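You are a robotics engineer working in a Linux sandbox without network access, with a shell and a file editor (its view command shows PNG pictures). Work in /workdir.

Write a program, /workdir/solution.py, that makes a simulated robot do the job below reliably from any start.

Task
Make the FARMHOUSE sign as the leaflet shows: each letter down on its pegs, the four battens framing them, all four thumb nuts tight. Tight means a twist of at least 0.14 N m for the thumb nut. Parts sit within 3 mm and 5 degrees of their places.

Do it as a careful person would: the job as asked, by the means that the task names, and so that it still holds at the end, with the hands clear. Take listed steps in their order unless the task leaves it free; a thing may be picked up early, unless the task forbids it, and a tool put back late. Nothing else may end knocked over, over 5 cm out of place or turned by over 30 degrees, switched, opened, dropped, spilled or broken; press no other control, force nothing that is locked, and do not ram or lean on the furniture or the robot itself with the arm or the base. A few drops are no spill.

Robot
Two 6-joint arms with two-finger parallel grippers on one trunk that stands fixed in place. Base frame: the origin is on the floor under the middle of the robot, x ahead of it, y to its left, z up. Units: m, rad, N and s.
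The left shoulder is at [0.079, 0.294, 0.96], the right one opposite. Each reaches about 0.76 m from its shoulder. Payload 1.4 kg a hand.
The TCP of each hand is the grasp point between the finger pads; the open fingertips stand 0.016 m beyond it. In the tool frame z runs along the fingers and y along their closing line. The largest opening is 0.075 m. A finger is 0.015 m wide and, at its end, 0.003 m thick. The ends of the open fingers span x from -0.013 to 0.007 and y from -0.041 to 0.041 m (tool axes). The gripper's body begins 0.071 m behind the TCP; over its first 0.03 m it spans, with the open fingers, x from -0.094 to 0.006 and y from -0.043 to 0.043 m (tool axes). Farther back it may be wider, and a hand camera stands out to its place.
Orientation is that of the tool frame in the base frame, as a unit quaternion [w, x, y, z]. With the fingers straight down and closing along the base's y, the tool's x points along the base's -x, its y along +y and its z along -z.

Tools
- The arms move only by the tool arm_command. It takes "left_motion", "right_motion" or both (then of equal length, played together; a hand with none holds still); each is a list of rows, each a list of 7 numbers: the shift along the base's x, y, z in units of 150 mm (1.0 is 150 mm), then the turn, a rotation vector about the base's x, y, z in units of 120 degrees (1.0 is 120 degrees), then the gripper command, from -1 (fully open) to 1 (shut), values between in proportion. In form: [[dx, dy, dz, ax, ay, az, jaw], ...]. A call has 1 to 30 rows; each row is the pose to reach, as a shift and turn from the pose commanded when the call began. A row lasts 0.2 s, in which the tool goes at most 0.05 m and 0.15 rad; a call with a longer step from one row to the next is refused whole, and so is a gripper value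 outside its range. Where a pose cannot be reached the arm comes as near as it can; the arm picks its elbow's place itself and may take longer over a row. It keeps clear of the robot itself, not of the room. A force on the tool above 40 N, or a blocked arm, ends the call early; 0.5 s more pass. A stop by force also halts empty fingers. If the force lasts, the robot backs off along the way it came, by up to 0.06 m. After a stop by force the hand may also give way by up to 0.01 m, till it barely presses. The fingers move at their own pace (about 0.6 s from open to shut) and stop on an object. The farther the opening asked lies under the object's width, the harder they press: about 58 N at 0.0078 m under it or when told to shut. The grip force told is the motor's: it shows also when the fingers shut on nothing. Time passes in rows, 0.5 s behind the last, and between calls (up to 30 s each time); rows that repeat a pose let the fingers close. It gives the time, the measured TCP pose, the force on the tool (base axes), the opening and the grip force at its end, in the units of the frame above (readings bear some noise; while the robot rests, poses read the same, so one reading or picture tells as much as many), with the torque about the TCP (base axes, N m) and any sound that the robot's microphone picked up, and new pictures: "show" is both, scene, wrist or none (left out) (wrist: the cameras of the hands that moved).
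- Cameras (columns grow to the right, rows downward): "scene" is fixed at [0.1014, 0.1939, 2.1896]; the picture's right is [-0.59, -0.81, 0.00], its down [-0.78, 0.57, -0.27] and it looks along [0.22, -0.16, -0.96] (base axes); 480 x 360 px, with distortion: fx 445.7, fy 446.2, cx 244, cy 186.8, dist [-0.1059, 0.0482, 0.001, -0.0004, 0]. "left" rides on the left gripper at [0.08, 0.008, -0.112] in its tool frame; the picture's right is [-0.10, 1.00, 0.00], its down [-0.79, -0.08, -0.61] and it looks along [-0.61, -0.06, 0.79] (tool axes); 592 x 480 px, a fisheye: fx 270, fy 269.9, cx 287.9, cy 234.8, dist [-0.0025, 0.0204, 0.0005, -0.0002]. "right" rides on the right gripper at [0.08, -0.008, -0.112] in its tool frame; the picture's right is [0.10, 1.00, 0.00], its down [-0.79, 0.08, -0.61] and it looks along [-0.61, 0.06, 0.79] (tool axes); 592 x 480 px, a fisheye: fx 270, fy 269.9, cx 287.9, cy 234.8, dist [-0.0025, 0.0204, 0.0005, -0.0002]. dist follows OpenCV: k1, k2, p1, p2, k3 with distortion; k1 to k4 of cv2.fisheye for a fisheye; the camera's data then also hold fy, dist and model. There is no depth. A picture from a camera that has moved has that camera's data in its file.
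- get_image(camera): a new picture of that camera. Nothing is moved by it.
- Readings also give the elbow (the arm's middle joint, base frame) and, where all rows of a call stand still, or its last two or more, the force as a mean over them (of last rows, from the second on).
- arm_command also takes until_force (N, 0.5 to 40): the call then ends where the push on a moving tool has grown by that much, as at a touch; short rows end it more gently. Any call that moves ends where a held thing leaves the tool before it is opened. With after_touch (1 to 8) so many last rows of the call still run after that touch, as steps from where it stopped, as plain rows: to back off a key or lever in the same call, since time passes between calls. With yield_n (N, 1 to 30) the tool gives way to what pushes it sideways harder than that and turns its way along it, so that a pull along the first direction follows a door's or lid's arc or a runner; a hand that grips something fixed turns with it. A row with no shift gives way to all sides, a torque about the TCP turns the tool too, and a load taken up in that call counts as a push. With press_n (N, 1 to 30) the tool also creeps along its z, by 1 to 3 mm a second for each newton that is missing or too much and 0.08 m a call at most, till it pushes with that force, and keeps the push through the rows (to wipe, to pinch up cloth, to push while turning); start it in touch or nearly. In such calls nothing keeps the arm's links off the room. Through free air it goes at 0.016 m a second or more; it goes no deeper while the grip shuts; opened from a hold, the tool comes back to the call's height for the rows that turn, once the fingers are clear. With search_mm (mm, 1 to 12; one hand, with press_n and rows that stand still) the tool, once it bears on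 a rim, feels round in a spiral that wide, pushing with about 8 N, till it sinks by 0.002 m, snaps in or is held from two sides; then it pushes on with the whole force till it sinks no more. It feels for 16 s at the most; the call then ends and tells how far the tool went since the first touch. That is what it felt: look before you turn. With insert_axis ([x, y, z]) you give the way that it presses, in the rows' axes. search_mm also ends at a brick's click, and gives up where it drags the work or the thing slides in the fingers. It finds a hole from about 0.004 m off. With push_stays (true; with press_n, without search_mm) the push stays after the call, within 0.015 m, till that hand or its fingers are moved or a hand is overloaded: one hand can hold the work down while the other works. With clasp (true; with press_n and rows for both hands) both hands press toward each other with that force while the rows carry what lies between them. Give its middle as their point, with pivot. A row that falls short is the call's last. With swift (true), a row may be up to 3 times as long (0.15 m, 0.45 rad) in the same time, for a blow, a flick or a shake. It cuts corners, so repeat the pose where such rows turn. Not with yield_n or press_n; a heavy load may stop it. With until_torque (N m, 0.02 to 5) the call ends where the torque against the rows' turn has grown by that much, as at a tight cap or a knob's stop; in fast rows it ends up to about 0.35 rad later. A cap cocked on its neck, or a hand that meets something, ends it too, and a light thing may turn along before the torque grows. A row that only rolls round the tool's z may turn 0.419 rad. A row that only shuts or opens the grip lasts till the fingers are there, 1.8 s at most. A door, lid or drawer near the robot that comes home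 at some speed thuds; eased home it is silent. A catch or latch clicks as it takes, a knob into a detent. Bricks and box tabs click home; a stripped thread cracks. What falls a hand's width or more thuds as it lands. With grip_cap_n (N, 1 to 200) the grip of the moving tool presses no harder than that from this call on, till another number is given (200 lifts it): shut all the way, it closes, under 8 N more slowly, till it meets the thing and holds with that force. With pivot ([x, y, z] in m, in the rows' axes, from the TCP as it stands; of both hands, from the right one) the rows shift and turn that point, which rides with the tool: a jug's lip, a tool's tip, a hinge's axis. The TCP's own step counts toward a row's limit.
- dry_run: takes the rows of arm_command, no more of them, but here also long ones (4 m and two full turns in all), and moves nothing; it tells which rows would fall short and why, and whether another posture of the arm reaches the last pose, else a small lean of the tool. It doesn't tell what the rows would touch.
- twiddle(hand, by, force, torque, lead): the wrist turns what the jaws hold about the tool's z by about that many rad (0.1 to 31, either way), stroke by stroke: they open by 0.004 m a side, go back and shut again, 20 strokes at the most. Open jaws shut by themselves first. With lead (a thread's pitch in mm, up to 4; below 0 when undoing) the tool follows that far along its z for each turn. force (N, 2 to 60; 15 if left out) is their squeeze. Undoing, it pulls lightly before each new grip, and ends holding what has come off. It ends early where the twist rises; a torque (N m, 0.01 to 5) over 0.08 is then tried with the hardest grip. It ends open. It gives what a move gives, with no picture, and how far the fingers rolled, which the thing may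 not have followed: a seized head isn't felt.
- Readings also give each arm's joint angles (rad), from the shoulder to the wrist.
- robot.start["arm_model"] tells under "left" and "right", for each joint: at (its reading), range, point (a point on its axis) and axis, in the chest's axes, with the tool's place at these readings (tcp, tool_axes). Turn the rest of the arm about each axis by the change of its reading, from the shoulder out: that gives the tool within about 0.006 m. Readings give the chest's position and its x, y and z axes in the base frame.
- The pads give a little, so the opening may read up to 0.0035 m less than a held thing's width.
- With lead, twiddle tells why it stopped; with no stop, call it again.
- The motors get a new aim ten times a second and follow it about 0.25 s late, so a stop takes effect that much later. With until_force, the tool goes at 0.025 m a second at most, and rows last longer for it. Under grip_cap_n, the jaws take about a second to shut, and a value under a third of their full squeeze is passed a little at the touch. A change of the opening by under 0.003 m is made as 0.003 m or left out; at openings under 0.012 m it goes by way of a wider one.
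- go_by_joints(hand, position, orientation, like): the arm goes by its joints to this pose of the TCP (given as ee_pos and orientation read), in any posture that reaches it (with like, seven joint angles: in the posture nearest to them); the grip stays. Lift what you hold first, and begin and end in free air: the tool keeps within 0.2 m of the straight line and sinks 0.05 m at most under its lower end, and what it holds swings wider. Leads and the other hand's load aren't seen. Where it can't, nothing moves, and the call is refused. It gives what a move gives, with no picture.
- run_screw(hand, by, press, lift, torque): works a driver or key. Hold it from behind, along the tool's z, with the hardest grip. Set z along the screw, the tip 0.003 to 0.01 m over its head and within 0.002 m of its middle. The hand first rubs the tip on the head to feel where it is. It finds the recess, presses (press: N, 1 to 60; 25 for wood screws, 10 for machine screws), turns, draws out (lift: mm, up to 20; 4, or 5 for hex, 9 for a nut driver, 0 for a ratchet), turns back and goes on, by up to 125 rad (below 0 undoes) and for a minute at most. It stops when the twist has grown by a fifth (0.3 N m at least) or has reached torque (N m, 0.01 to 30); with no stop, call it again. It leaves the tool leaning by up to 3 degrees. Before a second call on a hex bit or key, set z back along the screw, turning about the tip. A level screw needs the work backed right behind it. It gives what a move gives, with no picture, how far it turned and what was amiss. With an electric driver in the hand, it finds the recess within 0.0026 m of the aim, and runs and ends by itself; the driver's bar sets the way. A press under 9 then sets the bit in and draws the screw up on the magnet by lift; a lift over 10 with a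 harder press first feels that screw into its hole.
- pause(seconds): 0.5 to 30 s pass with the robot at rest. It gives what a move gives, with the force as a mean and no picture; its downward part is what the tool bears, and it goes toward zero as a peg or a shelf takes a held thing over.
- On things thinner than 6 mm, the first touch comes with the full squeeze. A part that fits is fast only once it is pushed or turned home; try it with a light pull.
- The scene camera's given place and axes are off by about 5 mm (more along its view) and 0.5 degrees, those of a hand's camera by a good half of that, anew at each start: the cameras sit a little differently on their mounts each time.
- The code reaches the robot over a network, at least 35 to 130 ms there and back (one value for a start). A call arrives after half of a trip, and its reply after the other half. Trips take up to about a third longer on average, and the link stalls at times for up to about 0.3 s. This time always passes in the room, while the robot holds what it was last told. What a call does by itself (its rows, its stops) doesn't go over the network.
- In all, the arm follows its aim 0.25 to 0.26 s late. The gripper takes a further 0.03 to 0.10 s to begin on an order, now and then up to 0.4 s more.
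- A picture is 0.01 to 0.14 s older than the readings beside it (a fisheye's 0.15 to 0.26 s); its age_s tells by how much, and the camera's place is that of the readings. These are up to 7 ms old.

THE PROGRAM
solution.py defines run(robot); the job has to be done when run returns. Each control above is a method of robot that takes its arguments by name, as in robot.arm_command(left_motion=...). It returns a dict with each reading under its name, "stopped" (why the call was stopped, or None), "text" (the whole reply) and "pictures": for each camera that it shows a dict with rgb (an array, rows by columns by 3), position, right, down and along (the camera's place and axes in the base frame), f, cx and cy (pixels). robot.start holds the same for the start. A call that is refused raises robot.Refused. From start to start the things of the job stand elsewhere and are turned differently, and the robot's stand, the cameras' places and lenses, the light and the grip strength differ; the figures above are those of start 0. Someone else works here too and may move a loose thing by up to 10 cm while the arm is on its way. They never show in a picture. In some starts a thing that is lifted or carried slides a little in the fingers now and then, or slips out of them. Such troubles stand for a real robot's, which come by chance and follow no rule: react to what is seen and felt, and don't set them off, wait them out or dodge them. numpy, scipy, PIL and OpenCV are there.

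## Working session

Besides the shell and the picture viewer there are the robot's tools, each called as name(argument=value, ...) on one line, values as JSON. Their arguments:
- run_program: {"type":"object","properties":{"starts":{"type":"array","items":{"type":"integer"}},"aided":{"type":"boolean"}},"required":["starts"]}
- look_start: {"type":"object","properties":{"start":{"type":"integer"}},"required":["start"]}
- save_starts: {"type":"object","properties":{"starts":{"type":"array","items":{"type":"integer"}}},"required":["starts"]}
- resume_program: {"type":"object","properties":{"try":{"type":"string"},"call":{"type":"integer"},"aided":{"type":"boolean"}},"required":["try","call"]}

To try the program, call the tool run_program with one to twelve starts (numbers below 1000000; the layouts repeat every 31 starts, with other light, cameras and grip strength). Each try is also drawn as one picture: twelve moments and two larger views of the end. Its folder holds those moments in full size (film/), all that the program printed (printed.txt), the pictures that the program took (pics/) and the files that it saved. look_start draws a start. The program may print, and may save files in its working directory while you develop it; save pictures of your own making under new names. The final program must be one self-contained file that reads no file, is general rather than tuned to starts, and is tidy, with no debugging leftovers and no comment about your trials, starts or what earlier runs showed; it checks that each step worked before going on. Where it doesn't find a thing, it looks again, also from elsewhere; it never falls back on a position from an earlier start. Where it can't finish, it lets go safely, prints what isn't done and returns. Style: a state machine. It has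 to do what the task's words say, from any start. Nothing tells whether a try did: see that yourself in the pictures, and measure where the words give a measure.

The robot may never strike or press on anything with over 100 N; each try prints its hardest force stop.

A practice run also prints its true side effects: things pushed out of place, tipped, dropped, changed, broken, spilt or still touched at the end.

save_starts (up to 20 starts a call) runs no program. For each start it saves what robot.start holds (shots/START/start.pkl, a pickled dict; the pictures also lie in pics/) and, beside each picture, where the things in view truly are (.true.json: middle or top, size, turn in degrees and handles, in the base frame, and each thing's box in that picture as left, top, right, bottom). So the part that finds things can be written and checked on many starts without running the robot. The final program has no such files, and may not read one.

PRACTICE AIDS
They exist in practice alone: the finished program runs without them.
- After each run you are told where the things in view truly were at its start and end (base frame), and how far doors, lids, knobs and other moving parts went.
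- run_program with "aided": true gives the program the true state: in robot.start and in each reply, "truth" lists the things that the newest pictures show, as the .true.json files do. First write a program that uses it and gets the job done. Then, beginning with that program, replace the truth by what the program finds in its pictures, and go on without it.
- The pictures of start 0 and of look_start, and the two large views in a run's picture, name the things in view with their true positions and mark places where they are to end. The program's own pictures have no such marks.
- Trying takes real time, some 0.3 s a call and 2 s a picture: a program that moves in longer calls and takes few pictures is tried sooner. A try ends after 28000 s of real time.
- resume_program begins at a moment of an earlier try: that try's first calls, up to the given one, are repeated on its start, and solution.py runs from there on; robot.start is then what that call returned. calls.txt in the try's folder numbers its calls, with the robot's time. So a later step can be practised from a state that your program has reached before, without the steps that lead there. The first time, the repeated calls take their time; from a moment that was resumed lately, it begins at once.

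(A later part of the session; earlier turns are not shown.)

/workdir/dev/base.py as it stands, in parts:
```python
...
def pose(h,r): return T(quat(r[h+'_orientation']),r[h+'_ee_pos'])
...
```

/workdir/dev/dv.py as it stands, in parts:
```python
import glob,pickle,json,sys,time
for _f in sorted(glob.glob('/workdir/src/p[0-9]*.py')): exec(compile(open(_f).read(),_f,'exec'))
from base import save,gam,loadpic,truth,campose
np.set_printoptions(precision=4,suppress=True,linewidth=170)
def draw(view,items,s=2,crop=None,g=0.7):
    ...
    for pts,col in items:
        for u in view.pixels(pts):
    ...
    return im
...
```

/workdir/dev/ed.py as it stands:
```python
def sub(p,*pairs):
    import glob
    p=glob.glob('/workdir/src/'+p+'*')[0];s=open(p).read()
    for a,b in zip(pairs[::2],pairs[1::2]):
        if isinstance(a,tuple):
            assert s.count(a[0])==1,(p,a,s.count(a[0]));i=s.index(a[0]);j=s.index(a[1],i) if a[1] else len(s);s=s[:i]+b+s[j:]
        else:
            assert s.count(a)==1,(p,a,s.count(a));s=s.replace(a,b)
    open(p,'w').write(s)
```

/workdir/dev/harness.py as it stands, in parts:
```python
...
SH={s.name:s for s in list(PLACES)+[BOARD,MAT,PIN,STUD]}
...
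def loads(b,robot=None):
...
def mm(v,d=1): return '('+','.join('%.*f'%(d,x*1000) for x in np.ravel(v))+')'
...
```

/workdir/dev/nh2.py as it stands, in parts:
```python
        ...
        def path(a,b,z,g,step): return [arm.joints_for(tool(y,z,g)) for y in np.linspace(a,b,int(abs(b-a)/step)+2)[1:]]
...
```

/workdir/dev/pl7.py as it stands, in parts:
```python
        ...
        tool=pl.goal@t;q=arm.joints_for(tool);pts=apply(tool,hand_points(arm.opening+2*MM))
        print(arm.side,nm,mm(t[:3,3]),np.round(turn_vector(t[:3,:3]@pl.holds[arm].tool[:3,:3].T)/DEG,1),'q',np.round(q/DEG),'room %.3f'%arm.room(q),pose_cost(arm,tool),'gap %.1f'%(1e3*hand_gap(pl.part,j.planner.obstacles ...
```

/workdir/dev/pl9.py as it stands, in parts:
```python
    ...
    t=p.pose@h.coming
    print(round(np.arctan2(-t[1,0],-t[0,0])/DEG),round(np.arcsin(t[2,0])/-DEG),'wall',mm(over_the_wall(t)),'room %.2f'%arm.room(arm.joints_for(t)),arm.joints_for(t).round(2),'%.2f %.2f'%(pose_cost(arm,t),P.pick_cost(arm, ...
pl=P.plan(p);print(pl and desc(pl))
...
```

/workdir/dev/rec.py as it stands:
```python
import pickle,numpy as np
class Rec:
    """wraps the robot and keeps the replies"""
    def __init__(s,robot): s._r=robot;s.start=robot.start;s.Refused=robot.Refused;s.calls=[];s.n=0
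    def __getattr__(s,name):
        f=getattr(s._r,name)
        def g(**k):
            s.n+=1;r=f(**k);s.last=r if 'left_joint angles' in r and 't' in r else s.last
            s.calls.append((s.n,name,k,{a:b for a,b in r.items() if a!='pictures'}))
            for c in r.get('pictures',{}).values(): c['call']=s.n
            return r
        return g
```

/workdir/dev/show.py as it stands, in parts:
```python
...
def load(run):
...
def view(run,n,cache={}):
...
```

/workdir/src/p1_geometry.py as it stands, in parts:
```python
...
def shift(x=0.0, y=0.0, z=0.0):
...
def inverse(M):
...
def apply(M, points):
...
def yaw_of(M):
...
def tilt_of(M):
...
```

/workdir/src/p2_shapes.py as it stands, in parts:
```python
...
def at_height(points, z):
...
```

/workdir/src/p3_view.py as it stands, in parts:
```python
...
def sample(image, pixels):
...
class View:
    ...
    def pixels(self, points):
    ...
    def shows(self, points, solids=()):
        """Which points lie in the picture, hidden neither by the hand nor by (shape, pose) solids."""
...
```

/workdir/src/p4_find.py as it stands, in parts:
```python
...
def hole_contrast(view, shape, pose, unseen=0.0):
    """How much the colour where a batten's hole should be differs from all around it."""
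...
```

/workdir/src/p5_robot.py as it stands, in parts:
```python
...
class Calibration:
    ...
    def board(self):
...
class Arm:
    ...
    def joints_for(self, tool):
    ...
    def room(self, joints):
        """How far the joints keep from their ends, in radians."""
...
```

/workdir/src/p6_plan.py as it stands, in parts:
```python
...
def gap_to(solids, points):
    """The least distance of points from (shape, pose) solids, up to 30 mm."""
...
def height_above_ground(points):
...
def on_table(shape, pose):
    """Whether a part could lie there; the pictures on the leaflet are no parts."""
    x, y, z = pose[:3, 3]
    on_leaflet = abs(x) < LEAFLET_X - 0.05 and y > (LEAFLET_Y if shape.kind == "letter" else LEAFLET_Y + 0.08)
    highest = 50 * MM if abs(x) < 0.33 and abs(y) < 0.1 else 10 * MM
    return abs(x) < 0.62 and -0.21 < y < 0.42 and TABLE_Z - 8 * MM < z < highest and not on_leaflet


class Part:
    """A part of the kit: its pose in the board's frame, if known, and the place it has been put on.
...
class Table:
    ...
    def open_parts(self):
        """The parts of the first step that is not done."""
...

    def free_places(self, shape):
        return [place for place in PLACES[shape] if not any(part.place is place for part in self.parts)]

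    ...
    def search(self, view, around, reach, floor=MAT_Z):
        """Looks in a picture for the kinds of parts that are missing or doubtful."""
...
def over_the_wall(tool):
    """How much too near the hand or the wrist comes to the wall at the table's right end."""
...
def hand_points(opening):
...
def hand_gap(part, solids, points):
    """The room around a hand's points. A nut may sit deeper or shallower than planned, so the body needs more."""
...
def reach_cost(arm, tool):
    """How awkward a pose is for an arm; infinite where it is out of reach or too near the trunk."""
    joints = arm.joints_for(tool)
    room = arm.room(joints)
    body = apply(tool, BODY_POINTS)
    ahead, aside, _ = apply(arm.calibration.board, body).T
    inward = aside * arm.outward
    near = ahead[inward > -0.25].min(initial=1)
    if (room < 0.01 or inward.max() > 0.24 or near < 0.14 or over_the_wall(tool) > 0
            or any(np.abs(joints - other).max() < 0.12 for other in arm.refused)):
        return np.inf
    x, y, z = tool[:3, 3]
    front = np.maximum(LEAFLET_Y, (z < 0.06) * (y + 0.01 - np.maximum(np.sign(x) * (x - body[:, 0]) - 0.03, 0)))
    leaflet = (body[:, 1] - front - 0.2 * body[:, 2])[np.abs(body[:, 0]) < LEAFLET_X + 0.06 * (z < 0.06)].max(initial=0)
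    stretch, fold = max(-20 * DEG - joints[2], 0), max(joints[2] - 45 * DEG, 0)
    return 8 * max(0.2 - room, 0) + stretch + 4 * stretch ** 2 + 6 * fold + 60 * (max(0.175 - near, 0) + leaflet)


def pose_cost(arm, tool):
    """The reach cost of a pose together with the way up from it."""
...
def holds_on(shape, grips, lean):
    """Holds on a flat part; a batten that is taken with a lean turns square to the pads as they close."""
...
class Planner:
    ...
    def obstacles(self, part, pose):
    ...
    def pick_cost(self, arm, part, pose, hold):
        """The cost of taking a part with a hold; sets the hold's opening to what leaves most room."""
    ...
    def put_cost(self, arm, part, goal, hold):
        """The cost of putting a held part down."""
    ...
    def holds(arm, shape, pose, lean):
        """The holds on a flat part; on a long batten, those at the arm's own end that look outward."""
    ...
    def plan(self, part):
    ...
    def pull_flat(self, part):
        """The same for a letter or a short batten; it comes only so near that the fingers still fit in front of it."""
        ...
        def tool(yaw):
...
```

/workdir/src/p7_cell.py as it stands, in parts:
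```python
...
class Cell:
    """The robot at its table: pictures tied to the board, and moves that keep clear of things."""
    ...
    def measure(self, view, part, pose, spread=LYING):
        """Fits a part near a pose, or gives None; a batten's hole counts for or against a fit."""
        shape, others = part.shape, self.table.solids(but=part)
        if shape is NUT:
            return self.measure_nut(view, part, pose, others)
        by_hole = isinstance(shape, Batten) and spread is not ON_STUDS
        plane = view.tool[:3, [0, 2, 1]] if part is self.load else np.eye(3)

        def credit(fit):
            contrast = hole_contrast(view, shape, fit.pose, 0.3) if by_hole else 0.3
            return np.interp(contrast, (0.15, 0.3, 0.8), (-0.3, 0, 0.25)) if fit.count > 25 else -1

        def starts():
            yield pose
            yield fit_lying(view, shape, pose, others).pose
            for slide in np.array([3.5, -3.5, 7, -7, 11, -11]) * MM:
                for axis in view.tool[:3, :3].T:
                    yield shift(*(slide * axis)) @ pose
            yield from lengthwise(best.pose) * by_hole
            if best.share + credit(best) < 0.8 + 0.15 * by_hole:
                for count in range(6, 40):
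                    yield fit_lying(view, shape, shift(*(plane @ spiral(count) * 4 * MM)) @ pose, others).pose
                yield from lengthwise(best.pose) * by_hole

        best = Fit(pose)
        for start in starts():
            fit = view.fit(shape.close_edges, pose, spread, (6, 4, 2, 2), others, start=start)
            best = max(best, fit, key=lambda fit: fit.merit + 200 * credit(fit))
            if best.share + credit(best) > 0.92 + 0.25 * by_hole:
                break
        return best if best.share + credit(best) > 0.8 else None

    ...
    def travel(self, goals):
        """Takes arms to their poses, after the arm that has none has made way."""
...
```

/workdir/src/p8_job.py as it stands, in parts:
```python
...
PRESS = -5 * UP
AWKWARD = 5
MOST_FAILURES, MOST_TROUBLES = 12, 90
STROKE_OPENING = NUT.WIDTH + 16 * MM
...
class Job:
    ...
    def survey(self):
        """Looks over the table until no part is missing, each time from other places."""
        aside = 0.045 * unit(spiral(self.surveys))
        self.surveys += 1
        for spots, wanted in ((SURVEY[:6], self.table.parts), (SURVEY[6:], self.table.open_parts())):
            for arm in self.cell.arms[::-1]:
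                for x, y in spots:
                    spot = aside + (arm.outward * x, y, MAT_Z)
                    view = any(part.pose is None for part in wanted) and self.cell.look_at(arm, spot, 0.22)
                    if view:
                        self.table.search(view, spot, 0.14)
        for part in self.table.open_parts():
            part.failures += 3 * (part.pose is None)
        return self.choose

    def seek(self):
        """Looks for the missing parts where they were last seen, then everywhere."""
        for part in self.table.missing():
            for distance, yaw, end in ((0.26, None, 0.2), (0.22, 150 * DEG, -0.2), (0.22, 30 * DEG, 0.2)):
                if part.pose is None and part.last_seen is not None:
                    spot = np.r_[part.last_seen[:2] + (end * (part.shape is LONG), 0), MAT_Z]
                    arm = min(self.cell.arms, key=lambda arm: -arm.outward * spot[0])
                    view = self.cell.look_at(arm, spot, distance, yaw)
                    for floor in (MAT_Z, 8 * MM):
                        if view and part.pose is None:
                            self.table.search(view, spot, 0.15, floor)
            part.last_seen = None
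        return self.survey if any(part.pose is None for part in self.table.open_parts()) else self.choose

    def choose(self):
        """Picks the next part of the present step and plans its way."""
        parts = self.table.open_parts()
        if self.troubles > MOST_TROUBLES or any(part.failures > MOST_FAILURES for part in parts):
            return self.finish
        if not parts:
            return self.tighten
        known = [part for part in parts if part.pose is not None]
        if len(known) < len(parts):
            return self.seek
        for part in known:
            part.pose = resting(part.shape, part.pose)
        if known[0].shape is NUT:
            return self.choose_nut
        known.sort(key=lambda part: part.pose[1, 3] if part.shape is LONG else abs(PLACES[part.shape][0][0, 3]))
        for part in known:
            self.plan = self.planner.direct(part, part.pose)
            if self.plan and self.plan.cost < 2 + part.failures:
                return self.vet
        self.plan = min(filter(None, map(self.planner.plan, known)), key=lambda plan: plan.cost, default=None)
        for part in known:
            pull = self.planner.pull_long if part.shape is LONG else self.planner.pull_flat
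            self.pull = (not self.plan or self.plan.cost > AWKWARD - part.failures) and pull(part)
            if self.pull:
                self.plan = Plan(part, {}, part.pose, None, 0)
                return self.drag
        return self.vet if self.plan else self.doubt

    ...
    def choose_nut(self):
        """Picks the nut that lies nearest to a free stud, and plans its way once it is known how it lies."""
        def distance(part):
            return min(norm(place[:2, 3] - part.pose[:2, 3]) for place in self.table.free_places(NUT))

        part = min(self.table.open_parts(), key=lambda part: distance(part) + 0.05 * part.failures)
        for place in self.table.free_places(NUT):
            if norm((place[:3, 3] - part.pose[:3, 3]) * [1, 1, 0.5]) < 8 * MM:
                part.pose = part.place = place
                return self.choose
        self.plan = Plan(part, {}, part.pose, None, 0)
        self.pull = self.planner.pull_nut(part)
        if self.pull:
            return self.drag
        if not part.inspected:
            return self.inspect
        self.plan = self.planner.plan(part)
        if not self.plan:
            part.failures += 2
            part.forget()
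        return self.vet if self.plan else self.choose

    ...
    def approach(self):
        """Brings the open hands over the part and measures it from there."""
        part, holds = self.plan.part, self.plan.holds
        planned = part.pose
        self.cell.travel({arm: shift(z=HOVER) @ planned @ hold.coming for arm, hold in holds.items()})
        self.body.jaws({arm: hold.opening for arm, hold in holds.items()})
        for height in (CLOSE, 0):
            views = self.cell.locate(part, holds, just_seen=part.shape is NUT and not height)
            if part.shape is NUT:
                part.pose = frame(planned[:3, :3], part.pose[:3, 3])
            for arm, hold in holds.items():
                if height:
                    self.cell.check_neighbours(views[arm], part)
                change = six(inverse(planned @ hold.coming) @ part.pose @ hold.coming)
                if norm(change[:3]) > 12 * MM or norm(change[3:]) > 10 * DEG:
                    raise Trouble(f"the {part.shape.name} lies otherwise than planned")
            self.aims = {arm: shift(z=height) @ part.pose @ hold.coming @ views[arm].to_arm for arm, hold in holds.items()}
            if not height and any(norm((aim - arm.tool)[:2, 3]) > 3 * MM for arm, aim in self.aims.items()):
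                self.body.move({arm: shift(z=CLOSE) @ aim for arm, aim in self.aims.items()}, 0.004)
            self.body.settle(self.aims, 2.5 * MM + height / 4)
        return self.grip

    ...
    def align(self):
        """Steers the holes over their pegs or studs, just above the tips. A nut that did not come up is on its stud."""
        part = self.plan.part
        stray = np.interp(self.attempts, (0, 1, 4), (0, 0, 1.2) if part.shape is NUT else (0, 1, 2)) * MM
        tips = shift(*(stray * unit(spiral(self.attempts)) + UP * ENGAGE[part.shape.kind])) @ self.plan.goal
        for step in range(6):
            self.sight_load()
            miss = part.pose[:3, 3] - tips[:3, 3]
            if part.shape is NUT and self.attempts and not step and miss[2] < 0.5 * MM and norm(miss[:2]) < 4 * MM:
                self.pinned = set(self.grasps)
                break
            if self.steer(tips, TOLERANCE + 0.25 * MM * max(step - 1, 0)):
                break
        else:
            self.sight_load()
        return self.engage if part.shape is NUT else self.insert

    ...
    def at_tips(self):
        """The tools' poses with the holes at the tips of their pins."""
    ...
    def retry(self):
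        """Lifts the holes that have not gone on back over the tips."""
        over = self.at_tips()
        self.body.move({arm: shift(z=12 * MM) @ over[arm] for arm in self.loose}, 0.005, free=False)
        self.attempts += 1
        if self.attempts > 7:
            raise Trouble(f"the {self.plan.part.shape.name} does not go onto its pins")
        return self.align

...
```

View /workdir/v/o.png

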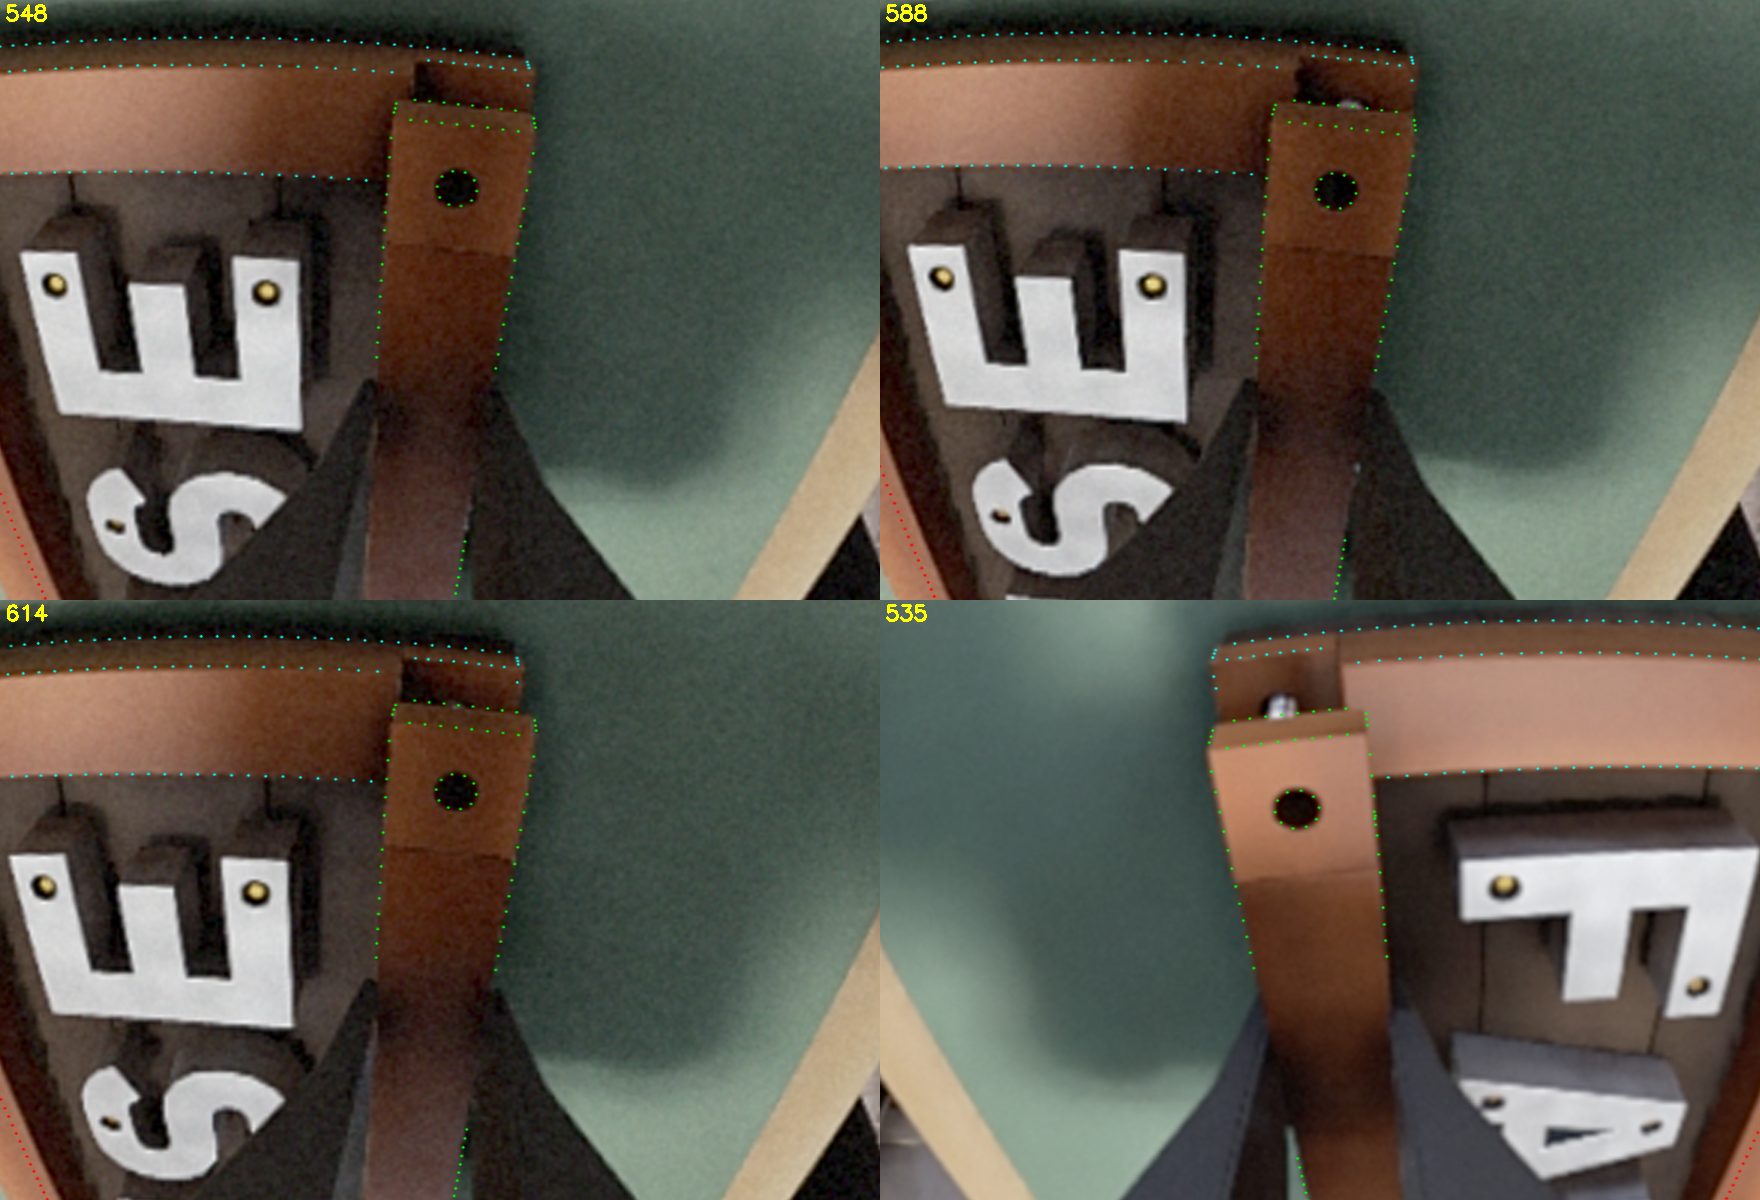

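```bash
cd /workdir/dev; grep -n "lap_top" ../src/*.py; cat > ml1.py <<'E'
from show import *
from multiprocessing import Pool
def hc(view,shape,pose,r=5):
    out=[]
    for x,y in shape.holes/MM:
        spots=apply(pose,at_height([(x,y)]+arc(x,y,r,0,360,8)[:-1],shape.height/2/MM)*MM)
        if view.shows(spots).all():
            c=np.log(np.maximum(sample(view.rgb,view.pixels(spots)[:,None])[:,0],0)+10);out.append(norm(c[1:]-c[0],axis=1).min())
    return out
def one(run):
    d,L,C=load(run);out=[]
    for n,e in L.items():
        if e['state'] not in('carry','align','lay_down'): continue
        for name,p0,p in e['fits']:
            sh=SH[name]
            if sh.kind!='letter': continue
            v,_=view(run,n);P=p if p is not None else v.fit(sh.close_edges,p0,IN_HAND,(6,4,2,2)).pose
            f=v.fit(sh.close_edges,P,IN_HAND/100,(2,2));d=six(inverse(p0)@P)
            out.append((run,n,e['state'],name,p is not None,f.share,hc(v,sh,P),norm(d[:3])*1e3,norm(d[3:])/DEG))
    return out
if __name__=='__main__':
    runs=[os.path.basename(d) for r in sys.argv[1:] for d in sorted(glob.glob('/workdir/runs/%s*'%r))]
    R=sum(Pool(2).map(one,runs),[]);print(len(R),'no holes',sum(not r[6] for r in R),'one',sum(len(r[6])==1 for r in R))
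    print(np.percentile([min(r[6]) for r in R if r[6]],[1,2,5,10,25,50]))
    for r in R:
        if not r[4] or (r[6] and min(r[6])<.4) or r[5]<.82 or (r[2]=='align' and r[8]>4): print(*r[:5],'%.2f'%r[5],np.round(r[6],2),'%.1fmm %.1fdeg'%r[7:])
E
time python3 ml1.py 034 033
```

```text
../src/p2_shapes.py:203:        self.lap_top = 0.0 if lap_below else top
../src/p2_shapes.py:206:                                [(-end, -half, self.lap_top - top), (end, half, self.lap_top)]]) * MM
../src/p2_shapes.py:219:        self.bores = np.vstack([hole_edges(x, y, self.lap_top, DIM) for x, y in holes])
../src/p4_find.py:138:        spots = apply(pose, at_height([(x, y)] + arc(x, y, 6, 0, 360, 8)[:-1], shape.lap_top) * MM)
1017 no holes 141 one 189
[0.9018 1.0582 1.4491 1.7057 2.094  2.6115]
034_start132 286 align U True 0.83 [4.15] 2.6mm 9.8deg
034_start132 288 align U False 0.78 [4.1] 1.0mm 1.9deg
034_start134 215 align U True 0.83 [4.68] 3.1mm 9.6deg
034_start134 217 align U False 0.73 [4.05] 0.6mm 1.7deg
034_start140 145 carry R False 0.73 [1.86] 1.5mm 2.4deg
034_start145 184 align A True 0.88 [3.31 2.05] 0.8mm 4.6deg
034_start146 179 align F False 0.74 [2.27 2.05] 1.0mm 2.0deg
034_start152 342 align A True 0.88 [2.82 2.53] 2.5mm 5.7deg
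033_start105 154 align R True 0.80 [3.22 2.33] 0.1mm 0.4deg
033_start112 150 align R True 0.80 [1.75 2.04] 0.2mm 0.3deg
033_start113 159 align R True 0.81 [2.69 1.79] 0.0mm 0.2deg
033_start113 161 align R True 0.81 [2.33 1.56] 0.1mm 0.2deg
033_start119 156 align R True 0.80 [1.75] 0.7mm 0.4deg
real	0m11.310s
user	0m18.804s
sys	0m0.507s
```

```bash
cd /workdir/dev; cat > x39.py <<'E'
from ed import sub
sub('p7','''        """Fits a part near a pose, or gives None; a batten's hole counts for or against a fit."""
''','''        """Fits a part near a pose, or gives None.

        A batten's hole counts for or against a fit; so does it for a held letter to sit as it sat before.
        """
''','''        plane = view.tool[:3, [0, 2, 1]] if part is self.load else np.eye(3)

        def credit(fit):
            contrast = hole_contrast(view, shape, fit.pose, 0.3) if by_hole else 0.3
            return np.interp(contrast, (0.15, 0.3, 0.8), (-0.3, 0, 0.25)) if fit.count > 25 else -1
''','''        plane = view.tool[:3, [0, 2, 1]] if part is self.load else np.eye(3)
        most = 0.25 if by_hole else 0.11 * (part is self.load)

        def credit(fit):
            if fit.count <= 25:
                return -1
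            if by_hole:
                return np.interp(hole_contrast(view, shape, fit.pose, 0.3), (0.15, 0.3, 0.8), (-0.3, 0, most))
            return np.interp(norm(six(inverse(pose) @ fit.pose) / spread), (0.9, 1.7), (most, 0))
''','''< 0.8 + 0.15 * by_hole:''','''< 0.8 + 0.6 * most:''','''> 0.92 + 0.25 * by_hole:''','''> 0.92 + most:''')
sub('p6','''    highest = 50 * MM if abs(x) < 0.33 and abs(y) < 0.1 else 10 * MM
''','''    highest = 50 * MM if abs(x) < 0.33 and abs(y) < 0.1 else 25 * MM if y < LEAFLET_Y else 10 * MM
''','''    def free_places(self, shape):
''','''    def buried(self, part):
        """Whether another part lies on this one."""
        higher = [(shape, pose) for shape, pose in self.solids(but=part) if pose[2, 3] > part.pose[2, 3] + 4 * MM]
        return gap_to(higher, apply(part.pose, part.shape.rim) + UP * (part.shape.height + 3 * MM)) < 1 * MM

    def free_places(self, shape):
''','''    return 8 * max(0.2 - room, 0) + stretch + 4 * stretch ** 2 + 6 * fold + 60 * (max(0.175 - near, 0) + leaflet)
''','''    over_stand = max(0.175 - near, 0.15 - ahead[np.abs(aside) < 0.46].min(initial=1), 0)
    return 8 * max(0.2 - room, 0) + stretch + 4 * stretch ** 2 + 6 * fold + 60 * (over_stand + leaflet)
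''')
sub('p8','''                    if view:
                        self.table.search(view, spot, 0.14)
''','''                    for floor in FLOORS[:self.surveys] if view else ():
                        self.table.search(view, spot, 0.14, floor)
''','''                    for floor in (MAT_Z, 8 * MM):
''','''                    for floor in FLOORS:
''','''AWKWARD = 5
''','''FLOORS = (MAT_Z, 8 * MM)
AWKWARD = 5
''','''        if len(known) < len(parts):
            return self.seek
''','''        if not known or any(part.pose is None and part.last_seen is not None for part in parts):
            return self.seek
''','''        if known[0].shape is NUT:
            return self.choose_nut
''','''        if known[0].shape is NUT:
            return self.choose_nut
        known = [part for part in known if not self.table.buried(part)] or known
''','''        part = min(self.table.open_parts(), key=lambda part: distance(part) + 0.05 * part.failures)
''','''        known = [part for part in self.table.open_parts() if part.pose is not None]
        part = min(known, key=lambda part: distance(part) + 0.05 * part.failures)
''','''        self.cell.travel({arm: shift(z=HOVER) @ planned @ hold.coming for arm, hold in holds.items()})
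''','''        self.aims = {arm: planned @ hold.coming for arm, hold in holds.items()}
        self.cell.travel({arm: shift(z=HOVER) @ aim for arm, aim in self.aims.items()})
''','''(0, 1, 4), (0, 0, 1.2) if part.shape is NUT else (0, 1, 2)) * MM''','''(0, 1, 4, 7), (0, 0, 1.2, 1.2) if part.shape is NUT else (0, 1, 2, 3)) * MM''',
'''        """Lifts the holes that have not gone on back over the tips."""
        over = self.at_tips()
''','''        """Lifts the holes that have not gone on back over the tips; halfway through, also one that seemed to be on."""
        over = self.at_tips()
        if self.attempts == 3:
            self.pinned = set()
''')
E
python3 x39.py; python3 lint.py; cat > ml2.py <<'E'
from show import *
from multiprocessing import Pool
class Tb:
    def __init__(s,so): s.so=so
    def solids(s,but=None): return s.so
def one(run):
    d,L,C=load(run);out=[]
    for n,e in L.items():
        if e['state'] not in('carry','align','lay_down'): continue
        for name,p0,p in e['fits']:
            sh=SH[name]
            if sh.kind!='letter': continue
            v,_=view(run,n);part=Part(sh)
            so=[(SH[a],b) for a,b in e['solids'] if a!=name]
            c=Cell.__new__(Cell);c.table=Tb(so);c.load=part
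            t=time.time();f=c.measure(v,part,p0,IN_HAND);t=time.time()-t
            H=lambda P:apply(P,at_height(sh.holes,0))
            diff=np.inf if (f is None)!=(p is None) else 0 if f is None else norm(H(f.pose)-H(p),axis=1).max()
            out.append((run,n,e['state'],name,diff,t,f and '%.2f/%d'%(f.share,f.count),f and np.round(six(inverse(p0)@f.pose)*[1e3,1e3,1e3,57,57,57],1),p is not None and np.round(six(inverse(p0)@p)*[1e3,1e3,1e3,57,57,57],1)))
    return out
if __name__=='__main__':
    runs=[os.path.basename(d) for r in sys.argv[1:] for d in sorted(glob.glob('/workdir/runs/%s*'%r))]
    R=sum(Pool(2).map(one,runs),[]);print(len(R),'mean t %.2f max %.1f'%(np.mean([r[5] for r in R]),max(r[5] for r in R)))
    for r in R:
        if r[4]>.0007: print(*r[:4],'%.1f'%(r[4]*1e3),*r[6:])
E
time python3 ml2.py 034 033
```

```text
unused []
unknown attrs set()
long []
1017 mean t 0.04 max 0.2
034_start132 286 align U 5.3 0.83/88 [ 0.2 -0.2  0.5 -0.4 -0.8 -0.2] [-0.2 -2.3 -1.2 -9.7  1.   0.5]
034_start132 288 align U inf 0.78/83 [-0.2 -0.7  0.7 -1.4  1.3 -0.2] False
034_start134 215 align U 5.7 0.82/87 [ 0.1 -0.  -0.2 -0.3 -0.8 -0.3] [-0.3 -1.9 -2.5 -9.5  0.8  0.5]
034_start134 217 align U inf 0.77/82 [-0.6 -0.8 -0.1 -2.8  3.2 -0.1] False
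034_start140 145 carry R inf 0.79/101 [ 0.1  1.5  0.2  0.3 -0.8 -0.2] False
034_start146 179 align F inf 0.77/85 [ 1.  -0.  -1.2  1.6 -0.5  1.1] False
real	0m31.059s
user	0m57.703s
sys	0m0.270s
```

```bash
cd /workdir/dev; cat > x40.py <<'E'
from ed import sub
sub('p8','''        if not known or any(part.pose is None and part.last_seen is not None for part in parts):
''','''        if not known or any(part.failures < 6 or part.last_seen is not None for part in parts if part.pose is None):
''','''        """Picks the next part of the present step and plans its way."""
''','''        """Picks the next part of the present step and plans its way; one that stays missing may lie under another."""
''')
E
python3 x40.py; python3 lint.py; cat > st1.py <<'E'
from show import *
from harness import loads
def desc(pl):
    return '%s %s cost%.1f at%s yaw%.0f tilt%.0f '%(pl.part.shape.name,'stop' if pl.place is None else '',pl.cost,mm(pl.part.pose[:3,3],0),yaw_of(pl.part.pose)/DEG,tilt_of(pl.part.pose)/DEG)+' '.join('%s w%.0f o%.0f p%.0f l%.0f cam%s'%(a.side,h.width*1e3,h.opening*1e3,np.arcsin((pl.part.pose@h.coming)[2,0])/-DEG,np.arcsin((pl.part.pose@h.coming)[2,1])/DEG,mm((a.calibration.board@pl.part.pose@h.coming@a.mount)[:3,3],0)) for a,h in pl.holds.items())
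CK=pickle.load(open('/workdir/runs/034_start140/ck.pkl','rb'))
for n in (174,176,179):
    job=loads(CK[170][3]);v,e=view('034_start140',n);R=[p for p in job.table.parts if p.shape.name=='R'][0]
    spot=np.r_[R.last_seen[:2],MAT_Z]
    for fl in FLOORS:
        if R.pose is None: job.table.search(v,spot,.15,fl)
        print(n,fl,[(p.shape.name,mm(p.pose[:3,3],0),'%.0f'%(tilt_of(p.pose)/DEG),job.table.buried(p)) for p in job.table.parts if p.pose is not None and p.shape.name in 'RA'])
    if R.pose is not None:
        A=[p for p in job.table.parts if p.shape.name=='A'][0]
        s=job.choose();print(s.__name__,job.plan and desc(job.plan)); pl=job.planner.plan(R);print(pl and desc(pl))
CK=pickle.load(open('/workdir/runs/034_start146/ck.pkl','rb'))
job=loads(CK[213][3])
for p in job.table.open_parts():
    t=time.time();pl=job.planner.plan(p);print(p.shape.name,mm(apply(job.cell.calibration.board,p.pose[:3,3]),0),pl and desc(pl),'pull',bool(job.planner.pull_flat(p)),'%.1fs'%(time.time()-t))
s=job.choose();print(s.__name__,job.plan and desc(job.plan))
E
python3 st1.py
```

```text
unused []
unknown attrs set()
long []
174 -0.01 [('A', '(-284,-133,-2)', '0', np.True_), ('R', '(-289,-125,12)', '3', False)]
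174 0.008 [('A', '(-284,-133,-2)', '0', np.True_), ('R', '(-289,-125,12)', '3', False)]
vet R  cost1.3 at(-289,-125,12) yaw-69 tilt3 left w44 o60 p20 l-3 cam(313,306,853)
R  cost1.3 at(-289,-125,12) yaw-69 tilt3 left w44 o60 p20 l-3 cam(313,306,853)
176 -0.01 [('A', '(-284,-133,-2)', '0', np.True_), ('R', '(-290,-125,12)', '1', False)]
176 0.008 [('A', '(-284,-133,-2)', '0', np.True_), ('R', '(-290,-125,12)', '1', False)]
vet R  cost1.6 at(-290,-125,12) yaw-69 tilt1 left w44 o55 p19 l0 cam(308,303,857)
R  cost1.6 at(-290,-125,12) yaw-69 tilt1 left w44 o55 p19 l0 cam(308,303,857)
179 -0.01 [('A', '(-284,-133,-2)', '0', np.True_), ('R', '(-289,-124,12)', '4', False)]
179 0.008 [('A', '(-284,-133,-2)', '0', np.True_), ('R', '(-289,-124,12)', '4', False)]
vet R  cost2.0 at(-289,-124,12) yaw-69 tilt4 left w58 o74 p-10 l-4 cam(291,207,896)
R  cost2.0 at(-289,-124,12) yaw-69 tilt4 left w58 o74 p-10 l-4 cam(291,207,896)
A (199,261,746) A  cost3.0 at(-290,-160,-1) yaw70 tilt6 left w58 o74 p-9 l5 cam(150,277,883) pull False 0.0s
H (196,52,746) H  cost2.6 at(-82,-163,-2) yaw105 tilt0 right w46 o62 p40 l-0 cam(241,-85,795) pull False 0.0s
S (205,-142,746) S  cost2.2 at(112,-154,-2) yaw145 tilt0 right w58 o74 p-12 l0 cam(179,-190,890) pull False 0.0s
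E (192,-440,746) E  cost6.5 at(411,-167,-1) yaw75 tilt19 right w58 o74 p6 l5 cam(92,-434,865) pull False 0.4s
vet S  cost2.2 at(112,-154,-2) yaw145 tilt0 right w58 o74 p-12 l-0 cam(179,-190,890)
```

```bash
cd /workdir/dev; cat > st2.py <<'E'
from show import *
from harness import loads
import dv
CK=pickle.load(open('/workdir/runs/034_start146/ck.pkl','rb'))
job=loads(CK[213][3]);P=job.planner
part=[p for p in job.table.parts if p.shape.name=='E'][0];arm=job.cell.arms[1];pose=part.pose
print([(s.name,mm(q[:3,3],0)) for s,q in job.table.solids(but=part) if norm(q[:3,3]-pose[:3,3])<.2], np.round(pose[:3,2],2))
dv.PITCHES=np.array([-36,-24,-12,0,10,20,30,40,50])*DEG
for h in holds_on(part.shape,part.shape.grips,0):
    tool=pose@h.coming;q=arm.joints_for(tool);pts=apply(tool,hand_points(h.openings[0]))
    pitch=np.arcsin(h.coming[2,0])/-DEG
    B=apply(arm.calibration.board@tool,BODY_POINTS)
    print('w%.0f p%.0f z%.0f'%(h.width*1e3,pitch,h.coming[2,3]*1e3),'q',np.round(q/DEG),'room %.2f'%arm.room(q),'reach %.1f'%pose_cost(arm,tool),'ground %.1f'%(height_above_ground(pts)*1e3),'gap %.1f'%(1e3*hand_gap(part,P.obstacles(part,pose)+[(part.shape,pose)],pts)),'wall %.0f'%(over_the_wall(tool)*1e3),'minx %.0f'%(B[:,0].min()*1e3),'pick %.1f'%P.pick_cost(arm,part,pose,h),'put %.1f'%P.put_cost(arm,part,PLACES[part.shape][0],h))
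E
python3 st2.py | awk 'NR==1||NR%2==0'
```

```text
[('thumb nut', '(411,-15,-1)')] [ 0.01 -0.32  0.95]
w36 p-36 z12 q [-78.  48.  30. -44.  30. -10.] room 0.55 reach inf ground -3.7 gap 1.0 wall 79 minx 115 pick inf put inf
w36 p-24 z13 q [-77.  37.  43. -59.  28. -18.] room 0.56 reach inf ground 2.7 gap 1.0 wall 40 minx 111 pick inf put inf
w36 p-12 z13 q [-75.  26.  54. -73.  24. -25.] room 0.36 reach 2.8 ground 2.4 gap 1.0 wall -5 minx 106 pick 7.5 put inf
w36 p-0 z12 q [-72.  16.  65. -86.  18. -33.] room 0.16 reach 4.4 ground 2.0 gap 1.0 wall -55 minx 102 pick 8.8 put inf
w36 p10 z12 q [-67.   8.  74. -96.  11. -40.] room 0.02 reach 6.6 ground 3.0 gap 2.2 wall -85 minx 100 pick 9.1 put inf
w36 p20 z13 q [ -59.    1.   82. -106.    2.  -48.] room -0.12 reach inf ground 2.9 gap 3.2 wall -101 minx 99 pick inf put inf
w36 p30 z13 q [ -49.   -1.   87. -115.  -11.  -57.] room -0.22 reach inf ground 2.7 gap 4.8 wall -118 minx 100 pick inf put inf
w36 p40 z12 q [ -36.    3.   91. -123.  -26.  -68.] room -0.28 reach inf ground 2.6 gap 4.4 wall -137 minx 102 pick inf put inf
w36 p50 z11 q [ -21.   13.   90. -126.  -42.  -82.] room -0.27 reach inf ground 2.5 gap 1.6 wall -156 minx 106 pick inf put inf
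w36 p-36 z12 q [  -2.   28.   84. -122.  -34.   76.] room -0.15 reach inf ground 3.2 gap 1.0 wall -157 minx 116 pick inf put inf
w36 p-24 z13 q [ -16.   16.   89. -123.  -19.   92.] room -0.24 reach inf ground 3.1 gap 1.0 wall -128 minx 110 pick inf put 1.1
w36 p-12 z13 q [ -33.    3.   88. -110.   -1.  108.] room -0.23 reach inf ground 3.1 gap 1.0 wall -102 minx 106 pick inf put 1.1
w36 p-0 z12 q [-49.   0.  82. -95.  14. 124.] room -0.18 reach inf ground 1.9 gap 1.0 wall -77 minx 105 pick inf put 0.2
w36 p10 z12 q [-60.   5.  75. -81.  23. 137.] room -0.41 reach inf ground 2.0 gap 2.2 wall -57 minx 106 pick inf put 0.0
w36 p20 z13 q [-67.  12.  66. -68.  29. 149.] room -0.62 reach inf ground 2.2 gap 3.2 wall -39 minx 108 pick inf put 0.2
w36 p30 z13 q [-72.  22.  56. -54.  32. 160.] room -0.80 reach inf ground 2.3 gap 4.8 wall -13 minx 113 pick inf put 1.4
w36 p40 z12 q [-75.  32.  46. -42.  33. 169.] room -0.96 reach inf ground 2.4 gap 4.4 wall 25 minx 115 pick inf put 3.1
w36 p50 z11 q [-77.  42.  36. -29.  33. 177.] room -1.10 reach inf ground -1.3 gap 1.6 wall 60 minx 109 pick inf put inf
w58 p-36 z12 q [-38.  33.  37. -52.  -3.  26.] room 0.66 reach 1.4 ground 7.4 gap 8.0 wall -54 minx 126 pick 2.8 put 0.0
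w58 p-24 z13 q [-42.  23.  48. -63.   1.  29.] room 0.48 reach 3.2 ground 7.7 gap 8.0 wall -64 minx 101 pick 4.3 put 0.0
w58 p-12 z13 q [-47.  15.  58. -75.   7.  33.] room 0.30 reach 5.7 ground 6.7 gap 8.0 wall -75 minx 77 pick 6.5 put 0.0
w58 p-0 z12 q [-53.   8.  67. -86.  15.  38.] room 0.13 reach 8.6 ground 4.5 gap 8.0 wall -87 minx 55 pick 9.0 put 0.0
w58 p10 z12 q [-60.   5.  75. -96.  23.  42.] room 0.01 reach inf ground 4.9 gap 8.0 wall -95 minx 41 pick inf put 0.0
w58 p20 z13 q [ -68.    5.   81. -106.   33.   47.] room -0.10 reach inf ground 5.3 gap 8.0 wall -103 minx 31 pick inf put 0.0
w58 p30 z13 q [ -78.   12.   85. -118.   44.   54.] room -0.17 reach inf ground 5.7 gap 8.0 wall -110 minx 25 pick inf put 0.0
w58 p40 z12 q [ -88.   24.   86. -129.   56.   62.] room -0.20 reach inf ground -4.2 gap 8.0 wall -117 minx 25 pick inf put 1.1
w58 p50 z11 q [ -98.   37.   84. -129.   68.   75.] room -0.15 reach inf ground -28.4 gap 8.0 wall -124 minx 29 pick inf put inf
w58 p-36 z12 q [-109.   53.   74. -115.   53.  -80.] room 0.00 reach inf ground -19.4 gap 8.0 wall -132 minx 69 pick inf put inf
w58 p-24 z13 q [-100.   39.   80. -117.   43.  -94.] room -0.09 reach inf ground 4.1 gap 8.0 wall -125 minx 64 pick inf put 0.0
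w58 p-12 z13 q [ -89.   24.   82. -109.   31. -107.] room -0.13 reach inf ground 5.5 gap 8.0 wall -117 minx 64 pick inf put 0.0
w58 p-0 z12 q [ -77.   12.   80.  -96.   19. -118.] room -0.08 reach inf ground 4.8 gap 8.0 wall -108 minx 69 pick inf put 0.0
w58 p10 z12 q [ -67.    7.   75.  -83.   10. -126.] room -0.11 reach inf ground 6.5 gap 8.0 wall -97 minx 77 pick inf put 0.0
w58 p20 z13 q [ -59.    8.   68.  -72.    2. -134.] room -0.24 reach inf ground 7.8 gap 8.0 wall -87 minx 87 pick inf put 0.0
w58 p30 z13 q [ -53.   13.   60.  -61.   -4. -140.] room -0.36 reach inf ground 7.3 gap 8.0 wall -77 minx 100 pick inf put 0.0
w58 p40 z12 q [ -47.   19.   52.  -50.   -8. -146.] room -0.46 reach inf ground 6.9 gap 8.0 wall -67 minx 116 pick inf put 0.0
w58 p50 z11 q [ -43.   27.   43.  -40.  -11. -152.] room -0.56 reach inf ground 6.4 gap 8.0 wall -59 minx 134 pick inf put 1.1
```

```bash
cd /workdir/dev; cat cov2.py; cat > x41.py <<'E'
from ed import sub
sub('p6','''PITCHES = np.array([10, 0, 20, 30, 40, -12]) * DEG
''','''PITCHES, NEAR_LETTER_PITCHES = np.array([10, 0, 20, 30, 40, -12]) * DEG, np.array([-24, -35]) * DEG
''','''            for pitch in PITCHES:
''','''            for pitch in PITCHES if isinstance(shape, Batten) else np.r_[PITCHES, NEAR_LETTER_PITCHES]:
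''','''                    cost = 0.2 * rank + 1.5 * abs(pitch - 8 * DEG) + rise / (3 * MM)
''','''                    cost = 0.2 * rank + 1.5 * abs(pitch - 8 * DEG) + 0.7 * (pitch < -15 * DEG) + rise / (3 * MM)
''')
sub('p2','''> 13 * MM or''','''> 12 * MM or''')
E
python3 x41.py; python3 lint.py; python3 st1.py | tail -5; time python3 cov2.py "letter" 800 | tail -30
```

```text
from show import *
from harness import loads
from multiprocessing import Pool
LAY=pickle.load(open('/tmp/lay.pkl','rb'))
CK=pickle.load(open('/workdir/runs/033_start98/ck.pkl','rb'));B=CK[303][3]
from scipy.optimize import linprog
def settle(sh,pose):
    if sh is NUT: return lying(sh,np.eye(3),pose[:3,3])
    R=turn(UP*yaw_of(pose));pts=sh.rim[:,:2]@R[:2,:2].T;w=pts+pose[:2,3]
    fl=np.where((abs(w-MAT_PLACE[:2,3])<MAT.outline.max(0)).all(1),MAT_Z,TABLE_Z)
    z,a,b=linprog([1,0,0],-np.c_[np.ones(len(pts)),pts],-fl,bounds=[(None,None)]*3).x
    R=turn([np.arctan(b),-np.arctan(a),0])@R
    return frame(R,np.r_[pose[:2,3],z]+R[:,2]*sh.height/2)
def case(i):
    rng=np.random.default_rng(i)
    while 1:
        s=rng.choice(list(LAY));name,pose=LAY[s][1][rng.integers(len(LAY[s][1]))];sh=SH[name]
        if sh.kind not in KINDS : continue
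        a=rng.uniform(0,7);d=rng.uniform(.04,.1);at=pose[:3,3]+d*np.array([np.cos(a),np.sin(a),0])
        p=settle(sh,frame(turn(UP*rng.uniform(0,7)),at))
        if at[1]<-.18 or gap_to([BOARD_SOLID],apply(p,sh.rim)*[1,1,0]+[0,0,-.005])<.005 or apply(p,sh.rim)[:,0].max()>.59: continue
        return s,sh,p
def one(i):
    s,sh,pose=case(i);j=loads(B);j.cell.calibration.state[:4]=LAY[s][0];j.planner.tried=[]
    for p in j.table.parts:
        done=STEPS.index(p.shape.kind)<STEPS.index(sh.kind) or (sh.kind=='letter' and p.shape.kind=='letter' and p.shape is not sh)
        p.place=None;p.pose=None;p.failures=0
    for p in j.table.parts:
        if STEPS.index(p.shape.kind)<STEPS.index(sh.kind) or (sh.kind=='letter' and p.shape.kind=='letter' and p.shape is not sh): p.place=p.pose=j.table.free_places(p.shape)[0]
    same=[p for p in j.table.parts if p.shape is sh];part=same[0];part.pose=pose
    for p in same[1:]:
        p.place=p.pose=max(j.table.free_places(sh),key=lambda q:norm(q[:2,3]-pose[:2,3]))
    log=[]
    for k in range(7):
        part.inspected=True;keep=part.pose;st=j.choose()
        if st.__name__=='choose_nut': st=st()
        n=st.__name__
        if n=='vet': log.append('%s%.1f'%('stop' if j.plan.place is None else 'direct',j.plan.cost));break
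        if n=='drag': log.append('drag'+mm(j.pull[1][:2],0));part.pose=settle(sh,shift(*(.85*j.pull[1]))@keep);part.failures+=1
        else: log.append('-');part.pose=keep;part.failures+=3*(n=='doubt')
    return i,s,sh.name,pose,log
if __name__=='__main__':
    KINDS=sys.argv[1].split(',');R=Pool(2).map(one,range(int(sys.argv[2])),1);bad=0
    for i,s,n,p,log in R:
        b=log[-1][0] not in 'sd' or log[-1][:4]=='drag';bad+=b
        if b or len(log)>1: print('BAD' if b else '   ',i,s,n,mm(p[:2,3],0),round(yaw_of(p)/DEG),'t%.0f'%(tilt_of(p)/DEG),'bx%.2f'%LAY[s][0][0],*log)
    print(bad,len(R))
unused []
unknown attrs set()
long []
A (199,261,746) A  cost3.0 at(-290,-160,-1) yaw70 tilt6 left w58 o74 p-9 l5 cam(150,277,883) pull False 0.0s
H (196,52,746) H  cost2.6 at(-82,-163,-2) yaw105 tilt0 right w46 o62 p40 l-0 cam(241,-85,795) pull False 0.0s
S (205,-142,746) S  cost1.9 at(112,-154,-2) yaw145 tilt0 right w58 o74 p-35 l0 cam(214,-141,901) pull False 0.0s
E (192,-440,746) E  cost3.6 at(411,-167,-1) yaw75 tilt19 right w58 o74 p-17 l5 cam(143,-449,894) pull False 0.5s
vet S  cost1.9 at(112,-154,-2) yaw145 tilt0 right w58 o74 p-35 l-0 cam(214,-141,901)
BAD 151 8 E (348,204) -83 t0 bx0.47 - - - - - - -
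    352 5 U (517,-5) 22 t0 bx0.51 drag(0,-76) stop0.6
    534 8 E (461,159) 25 t0 bx0.47 drag(0,-76) direct1.1
BAD 707 8 E (472,171) -157 t0 bx0.47 - - - - - - -
    709 8 E (481,223) 166 t0 bx0.47 drag(0,-76) drag(0,-76) stop1.6
2 800
real	0m42.188s
user	1m21.922s
sys	0m0.167s
```

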